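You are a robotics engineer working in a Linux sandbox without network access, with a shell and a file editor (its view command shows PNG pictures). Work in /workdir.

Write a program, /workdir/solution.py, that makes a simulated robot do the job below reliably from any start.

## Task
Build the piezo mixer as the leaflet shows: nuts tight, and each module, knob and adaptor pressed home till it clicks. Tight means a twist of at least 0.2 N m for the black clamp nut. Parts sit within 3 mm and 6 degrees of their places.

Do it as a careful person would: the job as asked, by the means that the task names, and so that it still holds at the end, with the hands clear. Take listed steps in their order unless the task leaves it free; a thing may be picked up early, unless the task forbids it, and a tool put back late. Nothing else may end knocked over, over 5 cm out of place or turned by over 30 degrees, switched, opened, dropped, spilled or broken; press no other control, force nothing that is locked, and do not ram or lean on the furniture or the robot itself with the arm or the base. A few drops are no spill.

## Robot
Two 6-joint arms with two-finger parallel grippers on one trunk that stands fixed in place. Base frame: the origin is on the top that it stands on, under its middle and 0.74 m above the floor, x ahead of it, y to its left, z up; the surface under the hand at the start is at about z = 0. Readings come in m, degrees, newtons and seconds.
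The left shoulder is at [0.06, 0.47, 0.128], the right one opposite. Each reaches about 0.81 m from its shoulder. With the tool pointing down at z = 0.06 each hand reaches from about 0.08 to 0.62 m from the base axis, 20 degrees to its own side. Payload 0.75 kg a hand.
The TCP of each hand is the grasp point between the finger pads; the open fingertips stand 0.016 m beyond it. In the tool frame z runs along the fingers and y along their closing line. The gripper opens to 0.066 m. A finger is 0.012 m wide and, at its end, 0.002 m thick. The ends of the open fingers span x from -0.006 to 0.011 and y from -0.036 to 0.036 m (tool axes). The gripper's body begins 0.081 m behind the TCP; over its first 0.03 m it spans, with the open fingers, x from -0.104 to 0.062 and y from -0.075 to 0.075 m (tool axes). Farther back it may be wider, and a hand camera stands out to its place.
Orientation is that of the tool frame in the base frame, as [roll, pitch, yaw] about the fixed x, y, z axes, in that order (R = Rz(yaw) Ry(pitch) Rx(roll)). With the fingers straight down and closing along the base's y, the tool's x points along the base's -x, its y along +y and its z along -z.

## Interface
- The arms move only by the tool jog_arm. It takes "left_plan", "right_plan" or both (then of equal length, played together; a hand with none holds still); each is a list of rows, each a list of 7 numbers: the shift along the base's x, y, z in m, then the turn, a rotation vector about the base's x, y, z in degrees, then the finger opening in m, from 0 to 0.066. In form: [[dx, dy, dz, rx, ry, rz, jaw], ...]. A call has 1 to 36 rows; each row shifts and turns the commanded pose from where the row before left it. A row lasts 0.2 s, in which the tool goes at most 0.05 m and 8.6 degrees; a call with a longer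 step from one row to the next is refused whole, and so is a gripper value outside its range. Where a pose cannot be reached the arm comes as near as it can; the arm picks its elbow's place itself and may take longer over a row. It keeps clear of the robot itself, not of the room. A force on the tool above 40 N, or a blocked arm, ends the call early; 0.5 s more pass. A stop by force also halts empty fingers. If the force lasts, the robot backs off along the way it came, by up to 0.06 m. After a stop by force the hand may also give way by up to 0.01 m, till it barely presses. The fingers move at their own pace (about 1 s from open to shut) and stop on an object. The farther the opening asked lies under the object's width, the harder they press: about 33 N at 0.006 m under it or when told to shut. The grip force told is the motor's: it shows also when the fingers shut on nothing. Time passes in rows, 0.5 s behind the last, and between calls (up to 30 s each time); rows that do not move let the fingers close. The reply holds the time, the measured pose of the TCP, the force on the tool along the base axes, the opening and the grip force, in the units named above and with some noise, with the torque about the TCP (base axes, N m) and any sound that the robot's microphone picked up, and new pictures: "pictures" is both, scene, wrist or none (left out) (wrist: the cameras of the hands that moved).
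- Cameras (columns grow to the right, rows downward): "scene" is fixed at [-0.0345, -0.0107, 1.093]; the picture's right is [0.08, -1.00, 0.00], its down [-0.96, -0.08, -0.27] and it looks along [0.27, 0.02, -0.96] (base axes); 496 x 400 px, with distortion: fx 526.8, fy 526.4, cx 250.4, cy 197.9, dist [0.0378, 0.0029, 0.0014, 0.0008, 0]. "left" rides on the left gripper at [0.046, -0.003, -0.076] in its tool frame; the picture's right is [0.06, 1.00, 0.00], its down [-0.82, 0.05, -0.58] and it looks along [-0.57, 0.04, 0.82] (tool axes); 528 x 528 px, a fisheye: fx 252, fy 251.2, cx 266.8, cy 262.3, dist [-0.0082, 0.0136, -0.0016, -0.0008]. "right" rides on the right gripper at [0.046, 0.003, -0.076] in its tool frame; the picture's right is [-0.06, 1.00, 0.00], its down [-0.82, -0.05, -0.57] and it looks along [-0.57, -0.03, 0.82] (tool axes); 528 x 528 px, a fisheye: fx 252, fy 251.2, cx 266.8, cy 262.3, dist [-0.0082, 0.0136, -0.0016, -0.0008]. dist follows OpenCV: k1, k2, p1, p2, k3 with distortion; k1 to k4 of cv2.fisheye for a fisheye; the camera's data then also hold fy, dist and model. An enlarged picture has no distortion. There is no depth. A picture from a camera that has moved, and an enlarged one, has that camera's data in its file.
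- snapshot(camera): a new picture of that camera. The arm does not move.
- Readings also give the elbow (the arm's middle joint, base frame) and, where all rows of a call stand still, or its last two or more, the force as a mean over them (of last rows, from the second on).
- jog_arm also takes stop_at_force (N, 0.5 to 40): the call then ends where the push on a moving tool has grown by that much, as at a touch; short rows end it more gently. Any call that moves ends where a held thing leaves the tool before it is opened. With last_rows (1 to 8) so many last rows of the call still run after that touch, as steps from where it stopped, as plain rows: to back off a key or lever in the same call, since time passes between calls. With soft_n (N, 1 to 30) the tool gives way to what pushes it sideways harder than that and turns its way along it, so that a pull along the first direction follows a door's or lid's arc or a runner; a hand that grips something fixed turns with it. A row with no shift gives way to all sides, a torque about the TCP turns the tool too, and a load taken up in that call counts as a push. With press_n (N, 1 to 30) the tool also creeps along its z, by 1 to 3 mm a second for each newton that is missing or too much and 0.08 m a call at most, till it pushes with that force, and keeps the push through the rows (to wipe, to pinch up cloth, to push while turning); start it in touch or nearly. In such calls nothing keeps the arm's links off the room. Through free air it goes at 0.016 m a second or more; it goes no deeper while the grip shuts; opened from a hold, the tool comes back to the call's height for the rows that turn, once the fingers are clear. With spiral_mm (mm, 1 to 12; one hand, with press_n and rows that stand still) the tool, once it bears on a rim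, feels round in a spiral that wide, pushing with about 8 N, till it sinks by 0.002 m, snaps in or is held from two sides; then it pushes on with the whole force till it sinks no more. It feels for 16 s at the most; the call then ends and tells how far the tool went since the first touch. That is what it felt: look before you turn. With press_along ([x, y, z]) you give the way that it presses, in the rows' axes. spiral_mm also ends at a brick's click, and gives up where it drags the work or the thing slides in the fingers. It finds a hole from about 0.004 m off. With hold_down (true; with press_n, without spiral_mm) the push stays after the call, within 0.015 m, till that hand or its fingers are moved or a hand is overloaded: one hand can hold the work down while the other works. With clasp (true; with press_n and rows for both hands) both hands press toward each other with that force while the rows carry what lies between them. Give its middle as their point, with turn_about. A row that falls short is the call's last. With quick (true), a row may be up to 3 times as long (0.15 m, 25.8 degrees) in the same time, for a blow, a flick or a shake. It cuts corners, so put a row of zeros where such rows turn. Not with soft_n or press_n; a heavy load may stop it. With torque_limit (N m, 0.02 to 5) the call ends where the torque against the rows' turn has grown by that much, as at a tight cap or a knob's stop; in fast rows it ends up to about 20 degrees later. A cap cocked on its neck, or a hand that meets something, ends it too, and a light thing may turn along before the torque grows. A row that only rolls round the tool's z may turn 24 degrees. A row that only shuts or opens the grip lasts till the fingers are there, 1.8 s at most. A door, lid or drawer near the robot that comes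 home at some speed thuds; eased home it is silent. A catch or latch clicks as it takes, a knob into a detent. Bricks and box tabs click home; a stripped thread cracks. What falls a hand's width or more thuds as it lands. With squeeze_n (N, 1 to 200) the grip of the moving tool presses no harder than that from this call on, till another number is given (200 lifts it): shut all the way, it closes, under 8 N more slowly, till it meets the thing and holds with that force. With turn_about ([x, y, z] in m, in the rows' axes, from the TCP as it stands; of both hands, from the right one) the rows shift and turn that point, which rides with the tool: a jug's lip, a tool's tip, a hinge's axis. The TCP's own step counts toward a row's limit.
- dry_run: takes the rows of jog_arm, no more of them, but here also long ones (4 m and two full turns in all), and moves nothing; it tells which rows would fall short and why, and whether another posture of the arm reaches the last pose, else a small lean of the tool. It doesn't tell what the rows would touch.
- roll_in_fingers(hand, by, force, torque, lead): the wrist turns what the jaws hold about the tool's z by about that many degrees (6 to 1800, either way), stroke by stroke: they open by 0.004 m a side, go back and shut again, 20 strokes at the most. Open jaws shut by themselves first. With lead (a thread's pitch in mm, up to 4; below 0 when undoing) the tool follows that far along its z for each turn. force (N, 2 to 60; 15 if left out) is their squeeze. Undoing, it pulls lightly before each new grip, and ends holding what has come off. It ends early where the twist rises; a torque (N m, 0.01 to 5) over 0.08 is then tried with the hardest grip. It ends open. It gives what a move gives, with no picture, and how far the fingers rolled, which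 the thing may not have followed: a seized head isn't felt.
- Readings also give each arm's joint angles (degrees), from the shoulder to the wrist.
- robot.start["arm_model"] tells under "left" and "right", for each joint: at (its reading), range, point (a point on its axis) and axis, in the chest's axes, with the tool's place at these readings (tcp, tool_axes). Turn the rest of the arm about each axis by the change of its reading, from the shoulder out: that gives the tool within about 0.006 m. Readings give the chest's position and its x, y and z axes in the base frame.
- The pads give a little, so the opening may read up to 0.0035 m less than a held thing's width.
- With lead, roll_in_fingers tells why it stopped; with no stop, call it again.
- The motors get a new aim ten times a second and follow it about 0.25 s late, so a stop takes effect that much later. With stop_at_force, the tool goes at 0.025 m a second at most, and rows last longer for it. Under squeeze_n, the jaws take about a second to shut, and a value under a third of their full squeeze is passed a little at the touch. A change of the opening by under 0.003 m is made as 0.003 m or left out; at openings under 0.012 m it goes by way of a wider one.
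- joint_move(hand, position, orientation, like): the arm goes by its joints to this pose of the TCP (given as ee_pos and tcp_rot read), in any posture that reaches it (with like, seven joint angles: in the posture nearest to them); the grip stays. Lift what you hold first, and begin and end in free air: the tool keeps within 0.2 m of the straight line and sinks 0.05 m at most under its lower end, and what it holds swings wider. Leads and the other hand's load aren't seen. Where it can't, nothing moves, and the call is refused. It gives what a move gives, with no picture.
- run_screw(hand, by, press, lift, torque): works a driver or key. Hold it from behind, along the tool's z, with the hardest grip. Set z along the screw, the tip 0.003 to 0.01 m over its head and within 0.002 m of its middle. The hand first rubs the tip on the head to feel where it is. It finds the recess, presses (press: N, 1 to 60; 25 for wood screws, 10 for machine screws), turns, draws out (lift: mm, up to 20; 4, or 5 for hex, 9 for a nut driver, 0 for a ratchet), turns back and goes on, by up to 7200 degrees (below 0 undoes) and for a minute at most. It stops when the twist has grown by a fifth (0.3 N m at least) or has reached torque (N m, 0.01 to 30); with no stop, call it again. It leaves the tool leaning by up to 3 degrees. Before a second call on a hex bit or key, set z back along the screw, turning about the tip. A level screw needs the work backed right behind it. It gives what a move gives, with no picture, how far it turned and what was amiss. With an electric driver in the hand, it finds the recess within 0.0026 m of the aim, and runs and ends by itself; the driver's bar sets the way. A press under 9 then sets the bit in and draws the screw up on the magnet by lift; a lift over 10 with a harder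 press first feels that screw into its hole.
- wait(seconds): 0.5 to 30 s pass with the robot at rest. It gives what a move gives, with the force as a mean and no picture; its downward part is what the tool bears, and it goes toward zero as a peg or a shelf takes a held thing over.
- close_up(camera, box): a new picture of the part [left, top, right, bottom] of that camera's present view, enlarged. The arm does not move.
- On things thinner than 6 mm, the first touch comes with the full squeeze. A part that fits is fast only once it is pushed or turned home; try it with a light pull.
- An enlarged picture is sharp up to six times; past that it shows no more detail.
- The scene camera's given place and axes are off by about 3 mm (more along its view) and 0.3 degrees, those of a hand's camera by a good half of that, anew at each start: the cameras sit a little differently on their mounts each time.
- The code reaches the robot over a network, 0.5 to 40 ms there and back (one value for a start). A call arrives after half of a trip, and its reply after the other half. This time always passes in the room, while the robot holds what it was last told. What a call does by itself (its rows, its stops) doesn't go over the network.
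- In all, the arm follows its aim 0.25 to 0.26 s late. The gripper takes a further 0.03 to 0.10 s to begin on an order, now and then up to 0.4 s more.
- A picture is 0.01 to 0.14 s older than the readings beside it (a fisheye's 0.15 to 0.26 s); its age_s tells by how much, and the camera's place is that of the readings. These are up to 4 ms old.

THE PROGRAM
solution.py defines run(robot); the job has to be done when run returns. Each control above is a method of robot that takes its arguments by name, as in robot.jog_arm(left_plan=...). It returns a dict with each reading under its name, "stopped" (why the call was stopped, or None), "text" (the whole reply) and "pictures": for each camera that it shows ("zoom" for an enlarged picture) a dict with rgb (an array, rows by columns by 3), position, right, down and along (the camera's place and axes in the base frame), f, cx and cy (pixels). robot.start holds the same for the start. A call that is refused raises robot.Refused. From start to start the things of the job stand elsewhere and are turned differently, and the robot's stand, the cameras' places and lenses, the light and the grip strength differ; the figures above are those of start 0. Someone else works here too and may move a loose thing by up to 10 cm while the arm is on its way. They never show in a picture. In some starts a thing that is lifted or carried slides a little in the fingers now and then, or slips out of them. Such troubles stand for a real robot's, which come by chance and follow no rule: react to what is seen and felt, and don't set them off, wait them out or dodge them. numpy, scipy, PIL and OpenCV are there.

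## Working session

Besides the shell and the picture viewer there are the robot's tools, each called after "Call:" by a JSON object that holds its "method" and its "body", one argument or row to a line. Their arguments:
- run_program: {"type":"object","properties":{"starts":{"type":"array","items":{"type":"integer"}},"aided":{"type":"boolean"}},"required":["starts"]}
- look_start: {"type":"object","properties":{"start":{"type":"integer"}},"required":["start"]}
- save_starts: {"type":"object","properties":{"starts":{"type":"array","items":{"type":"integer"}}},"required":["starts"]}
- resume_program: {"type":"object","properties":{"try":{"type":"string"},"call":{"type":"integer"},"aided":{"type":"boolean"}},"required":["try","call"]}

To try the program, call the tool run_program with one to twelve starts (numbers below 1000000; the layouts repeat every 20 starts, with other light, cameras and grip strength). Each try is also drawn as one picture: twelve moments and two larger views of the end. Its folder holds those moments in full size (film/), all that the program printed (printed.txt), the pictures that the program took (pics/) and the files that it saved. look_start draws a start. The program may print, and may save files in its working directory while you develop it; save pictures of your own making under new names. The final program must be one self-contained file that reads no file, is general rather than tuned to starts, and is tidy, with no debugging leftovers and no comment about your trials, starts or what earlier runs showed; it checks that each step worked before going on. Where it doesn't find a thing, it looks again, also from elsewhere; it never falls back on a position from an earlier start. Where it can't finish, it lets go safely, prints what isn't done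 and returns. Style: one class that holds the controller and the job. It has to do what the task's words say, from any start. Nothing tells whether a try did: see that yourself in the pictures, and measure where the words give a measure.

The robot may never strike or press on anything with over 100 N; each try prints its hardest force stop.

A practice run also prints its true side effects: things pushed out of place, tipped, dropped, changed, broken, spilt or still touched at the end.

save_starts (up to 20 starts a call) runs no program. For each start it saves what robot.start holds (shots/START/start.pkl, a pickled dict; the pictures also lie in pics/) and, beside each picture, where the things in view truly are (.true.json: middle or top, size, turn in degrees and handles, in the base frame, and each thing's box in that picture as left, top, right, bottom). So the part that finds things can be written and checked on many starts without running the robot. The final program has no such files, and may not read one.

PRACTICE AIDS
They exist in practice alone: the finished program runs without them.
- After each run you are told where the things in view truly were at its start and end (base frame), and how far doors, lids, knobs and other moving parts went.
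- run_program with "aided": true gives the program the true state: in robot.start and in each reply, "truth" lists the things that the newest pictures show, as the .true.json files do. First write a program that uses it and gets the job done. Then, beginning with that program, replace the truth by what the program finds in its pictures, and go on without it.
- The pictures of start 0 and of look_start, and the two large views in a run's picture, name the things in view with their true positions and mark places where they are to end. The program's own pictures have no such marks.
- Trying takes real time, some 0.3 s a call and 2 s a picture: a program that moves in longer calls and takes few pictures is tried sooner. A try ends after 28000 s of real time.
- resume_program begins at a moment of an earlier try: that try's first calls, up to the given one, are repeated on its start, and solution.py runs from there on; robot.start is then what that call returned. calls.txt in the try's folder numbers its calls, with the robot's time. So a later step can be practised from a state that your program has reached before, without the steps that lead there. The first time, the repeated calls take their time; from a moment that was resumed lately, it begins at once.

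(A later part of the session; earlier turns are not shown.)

```bash
cd /workdir; cat src/parts.py src/see.py
```

```text
from arm import *
#--
# ---------------------------------------------------------------- the kit
# x points away from the robot. The console's, the rack's and the bar's origins lie on their tops,
# a module's under its plate, a knob's and a nut's at the bottom, an adaptor's at the foot of its body.

COLOURS = ("red", "yellow", "green", "blue", "white")
SLOTS = (72, 36, 0, -36, -72)
JACKS = [(-54, y) for y in SLOTS[:4]]
STUDS = [(56, 106), (56, -106)]
RACK_HOLES = (66, 22, -22, -66)


def console_shape(step):
    return shape(
        step, boxes=[(-75, 75, -122, 122, -35, 0)],
        rods=[(*jack, 7.5, 0, 2) for jack in JACKS]
        + [(*stud, *rod) for stud in STUDS for rod in ((7, 0, 3.3), (3, 3.3, 31))],
        frames=[frame for y in SLOTS for frame in ((-12.6, 52.6, y - 12.6, y + 12.6, 0),
                                                   (-34, -27, y - 13, y + 13, 0.3))],
        rings=[(*jack, 4.7, 2) for jack in JACKS] + [(*stud, 2, 32.5) for stud in STUDS])


def module_shape(step):
    return shape(step, boxes=[(-32, 32, -12, 12, -24.4, 0), (-42, 43, -17, 17, 0, 2.5), (-1.8, 21.8, -6, 6, 2.5, 18)],
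                 rods=[(-25, 0, 5, 2.5, 4.3), (-25, 0, 3, 4.3, 13.9)], frames=[(-30, 30, -10, 10, -26.4)],
                 rings=[(-25, 0, 2, 14.9)])


def knob_shape(step):
    return shape(step, rods=[(0, 0, 9.5, 0, 16.6), (0, 0, 8.3, 17.8, 17.85)], rings=[(0, 0, 9.5, 10.4), (0, 0, 3.1, 0)])


def nut_shape(step):
    return shape(step, rods=[(0, 0, 12.65, 3.5, 14), (0, 0, 7, 0, 3.5)], rings=[(0, 0, 3.5, 14)])


def bar_shape(step):
    return shape(step, boxes=[(-7, 7, -118, 118, -12, 0)], rings=[(0, y, 4, 0) for _, y in STUDS])


def adaptor_shape(step):
    return shape(step, rods=[(0, 0, 3.17, -25, 0), (0, 0, 6.9, 0, 25.7), (0, 0, 4.1, 25.7, 34)], rings=[(0, 0, 1.7, 34)])


def rack_shape(step):
    return shape(step, boxes=[(-12, 12, -82, 82, -28, 0)])


def finger_shape(gap):
    """Both fingers in the tool's frame, as stairs of boxes."""
    boxes = []
    for low, high in ((8, 16), (-2, 8), (-14, -2), (-30, -14), (-48, -30), (-75, -48)):
        back = 16 - (low + high) / 2
        wide, thick = 5.5 + 0.3 * back, min(2 + 0.33 * back, 21)
        boxes += [(2 - wide, 2 + wide, *sorted((side * gap / 2, side * (gap / 2 + thick))), low, high)
                  for side in (-1, 1)]
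    return shape(12, boxes=boxes)


@functools.lru_cache
def hand_balls(gap):
    """The hand's surface as balls in the tool's frame; they swell with the distance from the fingertips."""
    corners = lambda x0, x1, y0, y1, z: [(x, y, z) for x in (x0, x1) for y in (y0, y1)]
    slices = []
    for back in (0, 3, 6, 9, 13, 17, 22, 28, 35, 43, 52, 62, 74, 88):
        wide, thick = 5.3 + 0.3 * back, min(2 + 0.33 * back, 21)
        slices += [(2.5 - wide, 2.5 + wide, side * gap / 2, side * (gap / 2 + thick), 16 - back) for side in (-1, 1)]
    for *sides, z0, z1 in ((-32, 32, -75, 75, -110, -75), (32, 62, -22, 22, -115, -70),
                           (-106, -32, -25, 25, -140, -92), (-45, 45, -45, 45, -240, -110)):
        slices += [(*sides, z) for z in np.linspace(z0, z1, 2 + (z1 - z0) // 25)]
    points = np.vstack([np.vstack([corners(*s), frame_points(*s, 3.5 + (16 - s[4]) / 9)[:, :3]]) for s in slices])
    return np.column_stack([points, np.clip(0.07 * (6 - points[:, 2]), 0, 10)])


MAT_TOP, CONSOLE_TOP = 9.0, 44.5
CONSOLE, ROUGH_CONSOLE = console_shape(2), console_shape(6)
RACK = rack_shape(3)
MAT = shape(10, boxes=[(-160, 160, -340, 340, -MAT_TOP, 0)])
LEAFLET = shape(8, boxes=[(0, 3, -210, 210, 0, 297)])
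WALL = shape(200, boxes=[(370, 600, -900, 900, 0, 900), (305, 600, -900, 900, 330, 440)])  # with its sill, from the mat
POLE = shape(50, rods=[(0, 0, 50, 0, 90), (0, 0, 25, 90, 800)])
ARM_BASE = shape(50, rods=[(0, 0, 100, 0, 20), (0, 0, 70, 20, 130)])


HUES = unit(np.array([(1, -0.05), (0.1, -1), (-0.9, -0.43), (-0.62, 0.78)]))  # as log(R / G) and log(B / G)
PALEST = np.array([0.2, 0.2, 0.2, 0.33])                                      # below these a part is white


def tint_of(colours):
    """How strongly some pixels show red, yellow, green and blue; glare may have bleached most of them."""
    if len(colours) < 30:
        return np.zeros(4)
    chroma = np.log((colours[:, [0, 2]] + 8) / (colours[:, [1]] + 8))
    return np.percentile(chroma @ HUES.T - np.abs(chroma @ (HUES[:, ::-1] * (1, -1)).T), 75, axis=0)


def colour_of(tint):
    return COLOURS[np.argmax(np.r_[tint - PALEST, 0])]


def knob_way_up(view, frame):
    """A knob's pose, turned over if the end that faces the camera calls for it: only the bottom has a hole."""
    local = inverse(view.pose) @ frame
    facing = -unit(carry(local, (0, 0, 9))) @ local[:3, 2]
    light = [np.median(sample(view.soft, project(view, carry(local, ring_points(0, 0, r, 17.85 * (facing > 0), 1)[:, :3])))
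                       .sum(axis=1)) for r in (1.5, 5.5)]
    if abs(facing) > 0.35 and (light[0] < 0.85 * light[1]) == (facing > 0):
        return frame @ pose(17.85 * Z, 180 * X)
    return frame


def resting(solid, turn):
    """The pose of a shape that lies on the origin, turned by a rotation vector."""
    frame = pose(turn=turn)
    return shifted(frame, -carry(frame, solid.middle) * (1, 1, 0) - carry(frame, solid.edges[:, :3])[:, 2].min() * Z)


def grips(at, yaws, leans, depth, width):
    """Poses of the TCP in a part's frame, with the fingertips a depth beyond a point and the width they meet."""
    return [(hand_pose(at, yaw, sign * lean) @ pose((-2.5, 0, depth - 16)), width)
            for yaw in yaws for lean in leans for sign in ((1, -1) if lean else (1,))]


def kind_of(name, make, step, symmetry, tilts, rests, holds, seats, entry, push, painted=()):
    """All that is known of one kind of part.

    symmetry: turning it by this angle about its z changes nothing. tilts: how it may be found lying.
    rests: how it may be set down. entry: its height over the seat when it first meets the console.
    push: the force that takes it home. painted: the pieces of its shape that show its colour.
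    """
    solid = make(step)

    def lying(tilts, step):
        yaws = lambda tilt: range(0, 360 if tilt % 180 else max(symmetry, step), step)
        return [pose(turn=yaw * Z) @ resting(solid, tilt * X) for tilt in tilts for yaw in yaws(tilt)]

    widths, holds = [width for _, width in holds], np.array([hold for hold, _ in holds])
    rests, spins = np.array(lying(rests, 30)), np.array([pose(turn=spin * Z) for spin in range(0, 360, symmetry)])
    return SimpleNamespace(
        name=name, shape=solid, rough=make(3 * step), round=symmetry < 20, painted=painted,
        spins=spins,
        lies=lying(tilts, 20 if solid.radius < 30 else 10 if solid.radius < 80 else 4), rests=rests,
        holds=holds, widths=widths,
        seats={label: pose(at) for label, at in seats.items()}, entry=entry, push=push)


MODULE = kind_of(
    "module", module_shape, 1.5, 360, (0, 78, -78), (0, 78, -78),
    grips((10, 0, 11.5), (0, 180), (0, 10, 20), 6.5, 12)
    + grips((10, 0, 11.5), (90, -90), (0, 15, 33, 39, 45, 58, 72), 5.5, 23.6)
    + [(pose((10, 0, -4.2), side * 90 * X) @ hold, width)
       for side in (1, -1) for hold, width in grips((0, 0, 0), (0, 180), (0, 15, 30), 4, 44.4)],
    {colour: (20, y, 0) for colour, y in zip(COLOURS, SLOTS)}, 26.4, 25, painted=(1, 2))
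BAR = kind_of(
    "locking bar", bar_shape, 2, 180, (0,), (0,),
    [hold for y in (0, 18, -18) for hold in grips((0, y, -4), (90,), (0, 10, 20, 30), 4, 14)],
    {"only": (56, 0, 15)}, 29.5, 4)
NUT = kind_of(
    "clamp nut", nut_shape, 0.8, 15, (0, 30), (0,),
    grips((-2, 0, 10), (0,), (0, 15, 30, 45), 4.5, 25.6),
    {side: (*stud, 15) for side, stud in zip(("left", "right"), STUDS)}, 17.5, 5)
KNOB = kind_of(
    "knob", knob_shape, 0.7, 15, (0, 90, 180), (0, 90),
    grips((0, 0, 10), (0,), (0, 10, 20, 40, 45, 50, 70, 90, 135, 160), 4.5, 19),
    {colour: (-5, y, 4.3) for colour, y in zip(COLOURS, SLOTS)}, 10.6, 20, painted=(0, 1))
ADAPTOR = kind_of(
    "adaptor", adaptor_shape, 0.8, 15, (90,), (90,),
    grips((0, 0, 17), (0,), (0, 10, 20, 40, 45, 50, 90), 4, 13.8),
    {f"IN {n + 1}": (*jack, 2) for n, jack in enumerate(JACKS)}, 26, 20)
STEPS = (MODULE, BAR, NUT, KNOB, ADAPTOR)
from ctl import *
#--
class Seeing(Control):

    # ------------------------------------------------------------ finding the parts

    def ground(self, start, direction):
        """Where a ray first meets the table or something fixed on it."""
        fixed = [(self.built, self.console), (MAT, self.mat)]
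        hits = [cast(solid, carry(inverse(frame), start), direction[None] @ frame[:3, :3]).min()
                for solid, frame in fixed]
        return start + direction * min(*hits, start[2] / max(-direction[2], 1e-3))

    def in_the_way(self, view, at, but=None):
        """The things around a point that may hide what lies there."""
        return view.others + [(solid, frame) for solid, frame in self.things(but) if solid is not MAT
                              and distance(solid, carry(inverse(frame), [at]))[0] < 90]

    def identify(self, view, at, kind, reach):
        """The best fit of a part of some kind, however it lies, near a point."""
        others = self.in_the_way(view, at)
        floors = {round(self.ground(at + (dx, dy, 100), -Z)[2]) for dx in (-6, 6) for dy in (-6, 6)}
        lies = [shifted(lie, (*at[:2], floor)) for floor in {min(floors), max(floors)} for lie in kind.lies]
        rough = self.search(view, kind.rough, lies, reach, [60, 60, 4, 12, 12, 12], others, 8)
        if not rough.share:
            return rough
        start = knob_way_up(view, rough.pose) if kind is KNOB else rough.pose
        return fit_edges([(view, others)], kind.shape, start, [5, 5, 3, 8, 8, 8], (4, 3, 2, 2))

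    def note_colour(self, part, view, frame):
        if part.kind.painted:
            others = self.in_the_way(view, frame[:3, 3], part)
            tint = tint_of(painted_pixels(view, part.kind.shape, frame, part.kind.painted, others))
            part.tint = np.maximum(part.tint, tint)

    def add_part(self, kind, fit):
        """Enter a part that was seen, unless a better find takes up its place."""
        middle = carry(fit.pose, [kind.shape.middle])
        rivals = [part for part in self.parts if distance(part.kind.shape, carry(inverse(part.pose), middle))[0] < 2
                  or distance(kind.shape, carry(inverse(fit.pose) @ part.pose, [part.kind.shape.middle]))[0] < 2]
        part = SimpleNamespace(kind=kind, pose=fit.pose, score=fit.score, tint=np.zeros(4), misses=0, width=0)
        if all(rival.score < fit.score for rival in rivals):
            self.parts = [other for other in self.parts if not any(other is rival for rival in rivals)] + [part]
        return part

    def lose(self, part, near):
        self.parts = [other for other in self.parts if other is not part]
        self.last_seen = near

    def looks_at(self, at, radius):
        """Close pictures of a place from one side after another, by a hand that is free."""
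        free = [arm for arm in self.arms.values() if not arm.held]
        arm = min(free, key=lambda arm: np.linalg.norm(at - arm.shoulder) + 80 * arm.parked)
        self.set_jaw(arm, OPEN)
        for turn in (40, -40, -120, 120, 0, 180):
            if self.view_from_above(arm, at, 190, wrapped(heading(at - arm.shoulder) + turn), ahead=18):
                yield self.picture(arm, at + radius * np.array([X, -X, Y, -Y]), 1.0)

    def examine(self, at, kinds):
        """Find out what lies near a point. A part counts if its shape fits the pictures from two sides."""
        looks = self.looks_at(at + 10 * Z, 10 + 1.3 * max(kind.shape.radius for kind in kinds))
        views, finds = [], []
        for view in itertools.islice(looks, 2):
            views.append(view)
            fits = [(kind, self.identify(view, at, kind, 6 + 0.75 * kind.shape.radius)) for kind in kinds]
            self.log('look', view, max(fits, key=lambda f: f[1].score)[1], fits, at)
            finds += [(kind, fit) for kind, fit in fits if fit.share > 0.52]
            if not finds:
                return
        verdicts = []
        for kind, fit in finds:
            fits = [fit]
            for view in views + views[::-1][1:]:
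                fits.append(self.refine([view], kind.shape, fits[-1].pose, [2, 2, 2, 4, 4, 4], 3))
            shares, score = [fit.share for fit in fits[-2:]], fits[-2].score + fits[-1].score
            self.log('both', None, kind.name, np.round(shares, 2), [round(fit.score) for fit in fits[-2:]], fits[-1].pose[:3, 3], round(fits[-1].pose[2, 2], 2))
            if len(views) == 2 and min(shares) > 0.55 and np.mean(shares) > 0.66 and score > 3.5 * kind.shape.radius:
                verdicts.append((score, kind, fits[-2:]))
        if verdicts:
            score, kind, fits = max(verdicts, key=lambda verdict: verdict[0])
            part = self.add_part(kind, SimpleNamespace(pose=max(fits, key=lambda fit: fit.score).pose, score=score))
            for view, fit in zip(views, fits[::-1]):
                self.note_colour(part, view, fit.pose)
                self.log('found', view, fit, part)

    def scan(self, view, kinds, on_console=False):
        """Examine everything in a picture from above that is not accounted for."""
        skip = (MAT, LEAFLET, self.built) if on_console else (MAT, LEAFLET)
        unknown = lambda: free_mask(view, [thing for thing in self.things() if not any(thing[0] is s for s in skip)], 10)
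        free = free_mask(view, view.others, 2) * free_mask(view, [(LEAFLET, self.leaflet)], 15)
        corners = corner_map(view, free * unknown(), 5)
        for _ in range(40):
            row, column = np.unravel_index(corners.argmax(), corners.shape)
            if corners[row, column] < 0.13:
                break
            cv2.circle(corners, (int(column), int(row)), 10, 0, -1)
            ray = view.pose[:3, :3] @ rays(view, (column, row))[0]
            at = self.ground(view.pose[:3, 3], ray)
            if (-90 < at[0] < 680 and abs(at[1]) < 550 and angle_between(ray, -Z) < 42
                    and all(np.linalg.norm(at - other) > 14 for other in self.examined)):
                self.examined.append(at)
                self.examine(at, kinds)
                corners *= unknown()

    def survey_middle(self, arm):
        """Find the bar and the rack with its adaptors, which are laid out around the console."""
        for x, solid in ((124, BAR.shape), (-125, RACK)):
            guess = self.console @ pose((x, 0, -17.5 if x > 0 else -7.5))
            self.view_from_above(arm, guess[:3, 3], 250, ahead=10)
            view = self.picture(arm, carry(guess, solid.edges[:, :3]), 1.2)
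            fit = self.search(view, solid, [guess @ pose(turn=yaw * Z) for yaw in (0, -3, 3, -6, 6)], 25,
                              [30, 30, 1, 0.5, 0.5, 4], [(self.built, self.console)])
            self.log('middle', view, fit)
            if solid is RACK:
                self.rack = fit.pose if fit.share > 0.5 else guess
                for y in RACK_HOLES:
                    self.add_part(ADAPTOR, SimpleNamespace(pose=self.rack @ pose(y * Y), score=0))
            elif fit.share > 0.6:
                self.add_part(BAR, fit)

    def stations(self, wide):
        """The places over which the cameras are held to search the table, and by which hand."""
        far = self.mat[0, 3] + 150
        rows = [(x, 280) for x in np.linspace(far, 80, 3)]
        if wide:
            rows = [(x, y) for x in np.linspace(40, far + 60, 4) for y in (110, 400)]
        return [(arm, np.array([x, y * arm.sign, 10])) for arm in self.arms.values() for x, y in rows]

    def survey(self):
        views = []
        for arm in self.arms.values():
            self.calibrate(arm)
            views += [self.picture(arm) for other, place in self.stations(False)
                      if other is arm and self.view_from_above(arm, place, 330)]
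        self.survey_middle(arm)
        fit = fit_edges([(view, view.others) for view in views], LEAFLET, self.leaflet, [12, 15, 1, 0.3, 3, 2],
                        np.geomspace(22, 2, 9))
        self.leaflet = fit.pose
        for view in views: self.log('leaflet', view, fit)
        for view in views[::-1]:
            self.scan(view, (MODULE, KNOB, NUT))

    def hunt(self, kind):
        """Search until a part of some kind that is still needed turns up, beginning where one was last seen."""
        near = self.last_seen * (1, 1, 0) + 10 * Z
        nearest = min(self.arms.values(), key=lambda arm: np.linalg.norm(arm.shoulder - near))
        by_distance = lambda places: sorted(places, key=lambda place: np.linalg.norm(place[1] - near))
        self.examined = []
        for arm, place in [(nearest, near), *by_distance(self.stations(False)), *by_distance(self.stations(True))]:
            if self.view_from_above(arm, place, 300):
                view = self.picture(arm)
                for on_console in (False, True)[:1 + (np.linalg.norm(place - self.console[:3, 3]) < 220)]:
                    self.scan(view, (kind,), on_console)
                    if self.needed(kind):
                        return
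        raise Setback(f"no {kind.name} is to be found")

    # ------------------------------------------------------------ looking closely

    def details(self, arm, kind, frame, margin=1.3):
        """Enlarged pictures of a part; of a long one, its ends and its middle."""
        points = carry(frame, kind.rough.edges[:, :3])
        if kind is not BAR:
            return [self.picture(arm, points, margin)]
        pieces = [points[np.abs(kind.rough.edges[:, 1] - y) < 30] for y in (-100, 0, 100)]
        camera = inverse(arm.pose @ arm.mount)
        return [self.picture(arm, piece, margin) for piece in pieces
                if in_picture(arm.lens, project(arm.lens, carry(camera, piece)), 12).mean() > 0.3]

    def refine(self, views, solid, start, spread, reach, but=None, axes=np.eye(4)):
        """Fit a shape near a pose. Bevels give false fits along the line of sight, so it is tried at three depths."""
        sights = [(view, self.in_the_way(view, start[:3, 3], but)) for view in views]
        ray = carry(start, solid.middle) - views[-1].pose[:3, 3]
        pixels = reach * views[-1].focal[0] / np.linalg.norm(ray)
        fit = fit_edges(sights, solid, start, spread, np.geomspace(max(pixels, 4), 2.5, 6), start, axes)
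        return max([fit] + [fit_edges(sights, solid, shifted(fit.pose, depth * unit(ray)), spread, (5, 4, 3, 2.5), start, axes)
                            for depth in (-2, 2)], key=lambda fit: fit.score)

    def check_hold(self, arm):
        """Learn how a held part sits in the fingers; tells whether it has slid."""
        part = arm.held
        part.pose = arm.pose @ inverse(arm.hold)
        views = self.details(arm, part.kind, part.pose, 1.25)
        still = self.refine(views, part.kind.shape, part.pose, [1, 0.5, 1, 0.4, 1, 0.4], 1.5, part, arm.pose)
        moved = self.refine(views, part.kind.shape, part.pose, [6, 0.5, 6, 0.5, 12, 0.5], 4, part, arm.pose)
        fit = moved if moved.score > 1.15 * still.score else still
        self.log('held', views[-1], fit, part, still, moved)
        if fit.share < 0.5:
            return True
        change = offset(part.pose, fit.pose)
        part.pose, arm.hold = fit.pose, inverse(fit.pose) @ arm.pose
        self.note_colour(part, views[-1], part.pose)
        return np.abs(change).max() > 3

    def check_console(self, arm, seat):
        """Learn where the console stands as this hand sees it from here."""
        at = carry(self.console, seat[:3, 3] * (1, 1, 0))
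        view = self.picture(arm, at + [(x, y, 0) for x in (-50, 50) for y in (-50, 50)], 1.0)
        others = view.others + [(part.kind.shape, part.pose) for part in self.parts]
        local = joined(shape(1, rings=[(0, 0, 0.1, -1)]), self.built, -seat[:3, 3])
        fit = fit_edges([(view, others)], local, self.console @ seat, [3, 3, 1.5, 0.3, 0.3, 1])
        self.log('console', view, fit, local, others)
        if fit.share < 0.6:
            self.console = self.find_console(arm)
            raise Setback("the console was not where it had been")
        self.console = fit.pose @ inverse(seat)
```

```bash
cd /workdir; cat src/geo.py
```

```text
import functools
import itertools
from types import SimpleNamespace

import cv2
import numpy as np
from scipy.optimize import least_squares
from scipy.spatial.transform import Rotation

# ---------------------------------------------------------------- poses
# Lengths are in mm and angles in degrees; a pose is a 4 x 4 matrix.

X, Y, Z = np.eye(3)


def unit(v):
    return v / np.maximum(np.linalg.norm(v, axis=-1, keepdims=True), 1e-12)


def pose(at=(0, 0, 0), turn=(0, 0, 0)):
    """The pose at a point, turned by a rotation vector or a rotation matrix."""
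    result = np.eye(4)
    turn = np.asarray(turn, float)
    result[:3, :3] = turn if turn.ndim == 2 else cv2.Rodrigues(np.radians(turn))[0]
    result[:3, 3] = at
    return result


def inverse(frame):
    return pose(-frame[:3, :3].T @ frame[:3, 3], frame[:3, :3].T)


def carry(frame, points):
    return np.asarray(points, float) @ frame[:3, :3].T + frame[:3, 3]


def shifted(frame, by):
    return pose(frame[:3, 3] + by, frame[:3, :3])


def turn_of(frame):
    return Rotation.from_matrix(frame[:3, :3]).as_rotvec(degrees=True)


def offset(start, end):
    """Shift and turn from one pose to another, in the axes of the first."""
    step = inverse(start) @ end
    return np.r_[step[:3, 3], turn_of(step)]


def angle_between(a, b):
    return np.degrees(np.arccos(np.clip(unit(a) @ unit(b), -1, 1)))


def heading(v):
    return np.degrees(np.arctan2(v[1], v[0]))


def wrapped(angle):
    return (angle + 180) % 360 - 180


# ---------------------------------------------------------------- cameras

def view_of(picture):
    """A picture with its lens and its camera's pose as the robot reads it."""
    axes = np.column_stack([picture["right"], picture["down"], picture["along"]])
    u, _, vt = np.linalg.svd(axes)
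    return SimpleNamespace(
        rgb=picture["rgb"],
        soft=cv2.GaussianBlur(picture["rgb"].astype(np.float32), (0, 0), 0.9),
        size=np.array(picture["rgb"].shape[1::-1]),
        focal=np.array([picture["f"], picture.get("fy", picture["f"])]),
        centre=np.array([picture["cx"], picture["cy"]]),
        dist=list(picture["dist"]) if picture.get("model") == "fisheye" else None,
        pose=pose(1000 * np.asarray(picture["position"]), u @ vt),
        ridges={})


def project(view, points):
    """Pixels of points given in the camera's frame."""
    flat, depth = points[:, :2], points[:, 2:]
    if view.dist:
        radius = np.maximum(np.linalg.norm(flat, axis=1, keepdims=True), 1e-9)
        theta = np.arctan2(radius, depth)
        flat = flat / radius * theta * np.polyval([*view.dist[::-1], 1], np.minimum(theta, 1.3) ** 2)
    else:
        flat = flat / np.maximum(depth, 1e-3)
    return flat * view.focal + view.centre


def rays(view, pixels):
    """Unit directions, in the camera's frame, of pixels."""
    aim = np.asarray(pixels, float).reshape(-1, 2)
    flat = (aim - view.centre) / view.focal
    if not view.dist:
        return unit(np.column_stack([flat, np.ones(len(flat))]))
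    for _ in range(4):
        theta = np.linalg.norm(flat, axis=1, keepdims=True)
        result = np.hstack([flat * np.sinc(theta / np.pi), np.cos(theta)])
        flat = flat + (aim - project(view, result)) / view.focal
    return result


def in_picture(view, pixels, margin=4):
    inside = np.all((pixels > margin) & (pixels < view.size - 1 - margin), axis=1)
    if view.dist:
        inside &= np.linalg.norm((pixels - view.centre) / view.focal, axis=1) < 1.04
    return inside


def sample(image, pixels):
    """Interpolated values of an image at an array of pixels."""
    grid = pixels.reshape(len(pixels), -1, 2).astype(np.float32)
    values = cv2.remap(image, grid, None, cv2.INTER_LINEAR, borderMode=cv2.BORDER_REPLICATE)
    return values.reshape(pixels.shape[:-1] + image.shape[2:])


# ---------------------------------------------------------------- shapes

def line_points(a, b, step):
    a, b = np.array(a, float), np.array(b, float)
    count = max(1, round(np.linalg.norm(b - a) / step))
    return np.hstack([a + np.outer((np.arange(count) + 0.5) / count, b - a), np.tile(unit(b - a), (count, 1))])


def frame_points(x0, x1, y0, y1, z, step):
    corners = [(x0, y0, z), (x1, y0, z), (x1, y1, z), (x0, y1, z)]
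    return np.vstack([line_points(corners[i - 1], corners[i], step) for i in range(4)])


def ring_points(x, y, radius, z, step):
    angles = np.linspace(0, 2 * np.pi, max(10, round(2 * np.pi * radius / step)), endpoint=False)
    c, s, zero = np.cos(angles), np.sin(angles), np.zeros(len(angles))
    return np.column_stack([x + radius * c, y + radius * s, z + zero, -s, c, zero])


def shape(step, boxes=(), rods=(), frames=(), rings=()):
    """A solid of boxes (x0, x1, y0, y1, z0, z1) and upright rods (x, y, radius, z0, z1).

    Its edges, and the frames and rings drawn on it, are sampled as points with tangents.
    """
    edges = [frame_points(*frame, step) for frame in frames] + [ring_points(*ring, step) for ring in rings]
    for x0, x1, y0, y1, z0, z1 in boxes:
        edges += [frame_points(x0, x1, y0, y1, z, step) for z in (z0, z1)]
        edges += [line_points((x, y, z0), (x, y, z1), step) for x in (x0, x1) for y in (y0, y1)]
    for x, y, radius, z0, z1 in rods:
        edges += [ring_points(x, y, radius, z, step) for z in (z0, z1)]
    return solid_of(step, np.array(boxes, float).reshape(-1, 3, 2), list(rods), np.vstack(edges))


def solid_of(step, boxes, rods, edges):
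    low, high = edges[:, :3].min(axis=0), edges[:, :3].max(axis=0)
    return SimpleNamespace(step=step, boxes=boxes, rods=rods, edges=edges,
                           low=low, high=high, middle=(low + high) / 2, radius=np.linalg.norm(high - low) / 2)


def joined(first, second, at):
    """One shape out of two, the second with its origin at a point of the first."""
    rods = [rod + np.array([at[0], at[1], 0, at[2], at[2]]) for rod in second.rods]
    return solid_of(first.step, np.vstack([first.boxes, second.boxes + at[:, None]]), first.rods + rods,
                    np.vstack([first.edges, second.edges + np.r_[at, 0, 0, 0]]))


def distance(solid, points):
    """How far each point, given in a shape's frame, lies outside it; negative inside."""
    beyond = [np.abs(points - box.mean(axis=1)) - (box[:, 1] - box[:, 0]) / 2 for box in solid.boxes]
    beyond += [np.column_stack([np.hypot(points[:, 0] - x, points[:, 1] - y) - radius,
                                np.abs(points[:, 2] - (z0 + z1) / 2) - (z1 - z0) / 2])
               for x, y, radius, z0, z1 in solid.rods]
    return np.min([np.linalg.norm(np.maximum(b, 0), axis=1) + np.minimum(b.max(axis=1), 0) for b in beyond], axis=0)


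def clearance(balls, things, least=30.0):
    """The smallest gap between balls (x, y, z, radius) and (shape, pose) pairs, if it is under the least so far."""
    for solid, frame in things:
        points = (balls[:, :3] - frame[:3, 3]) @ frame[:3, :3]
        near = np.maximum(solid.low - points, points - solid.high).max(axis=1) - balls[:, 3] < max(least, 0)
        if near.any():
            least = min(least, (distance(solid, points[near]) - balls[near, 3]).min())
    return least


def cast(solid, eye, directions, shrink=0.0):
    """For each piece of a shape and each ray from the eye: how many direction lengths away it is hit."""
    d = np.where(np.abs(directions) < 1e-9, 1e-9, directions)
    hits = []
    for box in solid.boxes:
        a, b = (box[:, 0] + shrink - eye) / d, (box[:, 1] - shrink - eye) / d
        near, far = np.minimum(a, b).max(axis=1), np.maximum(a, b).min(axis=1)
        hits.append(np.where((near < far) & (near > 0), near, np.inf))
    for x, y, radius, z0, z1 in solid.rods:
        away = eye[:2] - (x, y)
        square = (d[:, :2] ** 2).sum(axis=1)
        middle = -(d[:, :2] @ away) / square
        half = np.sqrt(np.maximum(middle ** 2 - (away @ away - (radius - shrink) ** 2) / square, 0))
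        a, b = (z0 + shrink - eye[2]) / d[:, 2], (z1 - shrink - eye[2]) / d[:, 2]
        near, far = np.maximum(middle - half, np.minimum(a, b)), np.minimum(middle + half, np.maximum(a, b))
        hits.append(np.where((near < far) & (near > 0), near, np.inf))
    return np.array(hits)


def covered(others, points, shrink=0.0):
    """Which points of the camera's frame lie behind one of the (shape, pose in that frame) pairs."""
    result = np.zeros(len(points), bool)
    for solid, frame in others:
        middle = carry(frame, solid.middle)
        nearest = np.clip(points @ middle / (points * points).sum(axis=1), 0, 1)[:, None] * points
        near = np.linalg.norm(nearest - middle, axis=1) < solid.radius + 2 * abs(shrink)
        if near.any():
            result[near] |= cast(solid, inverse(frame)[:3, 3], points[near] @ frame[:3, :3], shrink).min(axis=0) < 1
    return result


def visible_edges(view, solid, frame, others=()):
    """The edge samples that the camera sees of a shape whose pose in the camera's frame is given."""
    eye = inverse(frame)[:3, 3]
    edges = [solid.edges]
    for x, y, radius, z0, z1 in solid.rods:
        away = eye[:2] - (x, y)
        if np.linalg.norm(away) > 1.2 * radius:
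            spread = np.arccos(radius / np.linalg.norm(away))
            for angle in np.arctan2(away[1], away[0]) + np.array([-spread, spread]):
                foot = (x + radius * np.cos(angle), y + radius * np.sin(angle))
                edges.append(line_points((*foot, z0), (*foot, z1), solid.step))
    edges = np.vstack(edges)
    edges = edges[in_picture(view, project(view, carry(frame, edges[:, :3])))]
    edges = edges[cast(solid, eye, edges[:, :3] - eye, 0.03).min(axis=0) > 1]
    return edges[~covered(others, carry(frame, edges[:, :3]), -1.0)]


def free_mask(view, things, margin):
    """Which pixels of a picture show none of the (shape, pose) pairs, each grown by a margin."""
    width, height = view.size // 3
    pixels = np.dstack(np.meshgrid(np.arange(width), np.arange(height))).reshape(-1, 2) * 3 + 1
    points = 1000 * rays(view, pixels)
    back = inverse(view.pose)
    free = in_picture(view, pixels) & (points[:, 2] > 580)
    free[free] = ~covered([(s, back @ f) for s, f in things], points[free], -margin)
    return cv2.resize(free.reshape(height, width).astype(np.float32), tuple(view.size.tolist()))


def edge_pixels(view, frame, edges):
    """Pixels and image normals of edge samples."""
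    pixels = project(view, carry(frame, edges[:, :3]))
    along = unit(project(view, carry(frame, edges[:, :3] + 0.1 * edges[:, 3:])) - pixels)
    return pixels, along[:, ::-1] * (1, -1)


# ---------------------------------------------------------------- fitting shapes to pictures

def solitude(view, frame, edges, cell):
    """Weights under which edge samples that fall on one another in the picture count only once."""
    cells = np.floor(unit(carry(frame, edges[:, :3]))[:, :2] * np.linalg.norm(carry(frame, edges[0, :3])) / cell) @ (1, 1e4)
    _, which, count = np.unique(cells, return_inverse=True, return_counts=True)
    return 1 / count[which]


def find_edges(view, pixels, normals, reach):
    """How far along each normal the picture's edge lies, and how clear it is (0 to 1)."""
    steps = np.arange(-np.ceil(reach) - 2, np.ceil(reach) + 3)
    line = pixels[:, None] + steps[:, None] * normals[:, None]
    along = 1.5 * normals[:, None, ::-1] * (1, -1)
    profile = (sample(view.soft, line) + sample(view.soft, line + along) + sample(view.soft, line - along)) / 3
    slope = np.linalg.norm(profile[:, 2:] - profile[:, :-2], axis=2) / 2
    before, here, after = slope[:, :-2], slope[:, 1:-1], slope[:, 2:]
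    steps = steps[2:-2]
    clear = np.where((here >= before) & (here > after), here ** 2 / (here ** 2 + 16), 0)
    pick = np.arange(len(pixels)), np.argmax(
        clear * (here + 1) ** 0.2 * np.exp(-0.8 * (steps / reach) ** 2), axis=1)
    bend = np.minimum(before[pick] - 2 * here[pick] + after[pick], -1e-6)
    return steps[pick[1]] + np.clip((before[pick] - after[pick]) / (2 * bend), -0.5, 0.5), clear[pick]


def fit_edges(sights, solid, start, spread, reaches=(10, 7, 5, 3.5, 2.5, 2), anchor=None, axes=np.eye(4)):
    """Move a shape until its edges lie on those in the pictures.

    sights are (view, things in the way), all in the frame of start, the shape's pose to begin with.
    spread tells how far the result may be from the anchor, by shift and turn along the axes of a pose.
    The result holds the pose, the share of the visible edges that were found, and a score.
    """
    frame, anchor = start, start if anchor is None else anchor
    axes = np.kron(np.eye(2), axes[:3, :3].T @ start[:3, :3])
    stiffness = axes.T @ np.diag(1 / np.asarray(spread, float) ** 2) @ axes
    for reach in reaches:
        rows = []
        for view, others in sights:
            back = inverse(view.pose)
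            local = back @ frame
            edges = visible_edges(view, solid, local, [(s, back @ f) for s, f in others])
            if len(edges) < 6:
                continue
            pixels, normals = edge_pixels(view, local, edges)
            pull = np.column_stack([((project(view, carry(local, edges[:, :3] + 0.01 * axis)) - pixels)
                                     * normals).sum(axis=1) / 0.01 for axis in (X, Y, Z)])
            noise = np.maximum(0.2 * np.linalg.norm(pull, axis=1), 0.5)
            rows.append(np.column_stack([pull, np.radians(np.cross(edges[:, :3], pull)), noise,
                                         *find_edges(view, pixels, normals, reach),
                                         solitude(view, local, edges, max(solid.step, 1.5)), normals]))
        if not rows:
            return SimpleNamespace(pose=start, share=0.0, score=0.0)
        table = np.vstack(rows)
        slope, (noise, gap, clear, alone), normals = table[:, :6], table[:, 6:10].T, table[:, 10:]
        drawn = offset(frame, anchor)
        step = np.zeros(6)
        for scale in np.maximum(reach * np.array([0.8, 0.4, 0.25, 0.2]), 0.8):
            weight = alone * clear / (1 + ((gap - slope @ step) / scale) ** 2) ** 2
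            weight *= min(1, 40 * len(rows) / (weight.sum() + 1e-6)) / np.maximum(noise, scale / 2) ** 2
            step = np.linalg.solve(slope.T @ (weight[:, None] * slope) + stiffness,
                                   slope.T @ (weight * gap) + stiffness @ drawn)
        frame = frame @ pose(step[:3], step[3:])
    found = np.minimum(2 * clear, 1) * np.exp(-0.5 * ((gap - slope @ step) / np.maximum(0.8 * noise, 1)) ** 2)
    facing = alone * (normals @ unit(np.array([(1, 0), (1, 1), (0, 1), (-1, 1)], float)).T).T ** 4
    weakest = ((facing @ found + 1) / (facing.sum(axis=1) + 2)).min()
    mean = alone @ found / alone.sum()
    share = (mean + weakest) / 2
    return SimpleNamespace(pose=frame, share=share, score=max(solid.step, 1.5) * alone.sum() * share ** 3, mean=mean, weakest=weakest)


def gradients(image):
    """The products xx, xy and yy of an image's slopes, summed over its colours."""
    gx, gy = (cv2.Sobel(image, cv2.CV_32F, *order, scale=1 / 8) for order in ((1, 0), (0, 1)))
    return (gx * gx).sum(axis=2), (gx * gy).sum(axis=2), (gy * gy).sum(axis=2)


def corner_map(view, mask, size):
    """How strongly edges of more than one direction meet around each pixel, counting those in the mask."""
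    xx, xy, yy = gradients(view.soft)
    weight = mask / (xx + yy + 60)
    xx, xy, yy = (cv2.GaussianBlur(product * weight, (0, 0), size) for product in (xx, xy, yy))
    return (xx + yy) / 2 - np.hypot((xx - yy) / 2, xy)


def ridge_maps(view, shrink):
    """How clearly an edge runs through each pixel of the shrunken picture, for eight directions."""
    if shrink not in view.ridges:
        small = cv2.resize(view.soft, None, fx=1 / shrink, fy=1 / shrink, interpolation=cv2.INTER_AREA)
        xx, xy, yy = gradients(small)
        maps = []
        for angle in np.arange(8) * np.pi / 4:
            lead = np.maximum((xx - yy) * np.float32(np.cos(angle)) + xy * np.float32(2 * np.sin(angle)), 0)
            maps.append(cv2.GaussianBlur(lead / (xx + yy + 25), (0, 0), 0.8))
        view.ridges[shrink] = np.array(maps)
    return view.ridges[shrink]


def slide_edges(view, solid, frame, others, reach, shrink, keep=3):
    """The best few (score, pose) found by sliding a shape's outline over the picture by up to reach pixels."""
    edges = visible_edges(view, solid, frame, others)
    if len(edges) < 6:
        return []
    edges = edges[::1 + len(edges) // 400]
    pixels, normals = edge_pixels(view, frame, edges)
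    span = int(np.ceil(reach / shrink))
    maps = np.pad(ridge_maps(view, shrink), ((0, 0), (span, span + 1), (span, span + 1)))
    cells = np.round((pixels + 0.5) / shrink - 0.5).astype(int)
    bins = np.round(np.arctan2(normals[:, 1], normals[:, 0]) / (np.pi / 8)).astype(int) % 8
    score = np.zeros((2 * span + 1, 2 * span + 1), np.float32)
    weights = solitude(view, frame, edges, max(solid.step, 3))
    weights = weights / np.sqrt(np.bincount(bins // 2, weights)[bins // 2] + 3)
    for (u, v), direction, weight in zip(cells, bins, (weights / weights.sum()).astype(np.float32)):
        score += weight * maps[direction, v:v + 2 * span + 1, u:u + 2 * span + 1]
    rows, columns = np.nonzero(score == cv2.dilate(score, np.ones((5, 5))))
    middle = pixels.mean(axis=0)
    found = []
    for i in np.argsort(-score[rows, columns])[:keep]:
        before, after = rays(view, [middle, middle + shrink * (np.array([columns[i], rows[i]]) - span)])
        pivot = carry(frame, edges[:, :3]).mean(axis=0)
        moved = pose(turn=unit(np.cross(before, after)) * angle_between(before, after))
        found.append((score[rows[i], columns[i]], shifted(frame, carry(moved, pivot) - pivot)))
    return found


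def painted_pixels(view, solid, frame, pieces, others):
    """The colours of the pixels at which the camera sees certain pieces of a shape."""
    back = inverse(view.pose)
    local = back @ frame
    outline = project(view, carry(local, solid.edges[:, :3]))
    pixels = np.dstack(np.meshgrid(*np.linspace(outline.min(axis=0), outline.max(axis=0), 60).T)).reshape(-1, 2)
    directions = rays(view, pixels)
    hits = cast(solid, inverse(local)[:3, 3], directions @ local[:3, :3], 0.6)
    depth = hits.min(axis=0)
    seen = in_picture(view, pixels) & np.isfinite(depth) & np.isin(hits.argmin(axis=0), pieces)
    seen[seen] = ~covered([(s, back @ f) for s, f in others], directions[seen] * depth[seen, None], -1.5)
    return sample(view.soft, pixels)[seen]


def level(view, frame, like):
    """A pose moved along the camera's line of sight to the height of another."""
    ray = frame[:3, 3] - view.pose[:3, 3]
    return shifted(frame, ray * (like[2, 3] - frame[2, 3]) / min(ray[2], -0.3 * np.linalg.norm(ray)))


NO_FIT = SimpleNamespace(pose=None, share=0.0, score=0.0)


# ---------------------------------------------------------------- planning

def cheapest_way(cost, toll):
    """The cheapest chain of moves from rest 0 to rest 1, if each costs a toll and cost[rest, hold] at both ends.

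    Gives the total and the (rest, hold) pairs at the ends of the moves, or None.
    """
    left = np.where(np.arange(len(cost)) == 1, 0, np.inf)
    for _ in range(5):
        onward = (cost[1:] + left[1:, None]).min(axis=0)
        left = np.minimum(left, (cost + onward).min(axis=1) + toll)
    if np.isinf(left[0]):
        return None
    rest, ends = 0, []
    while rest != 1:
        hold = (cost[rest] + onward).argmin()
        ends.append((rest, hold))
        rest = 1 + (cost[1:, hold] + left[1:]).argmin()
        ends.append((rest, hold))
    return left[0], ends
```

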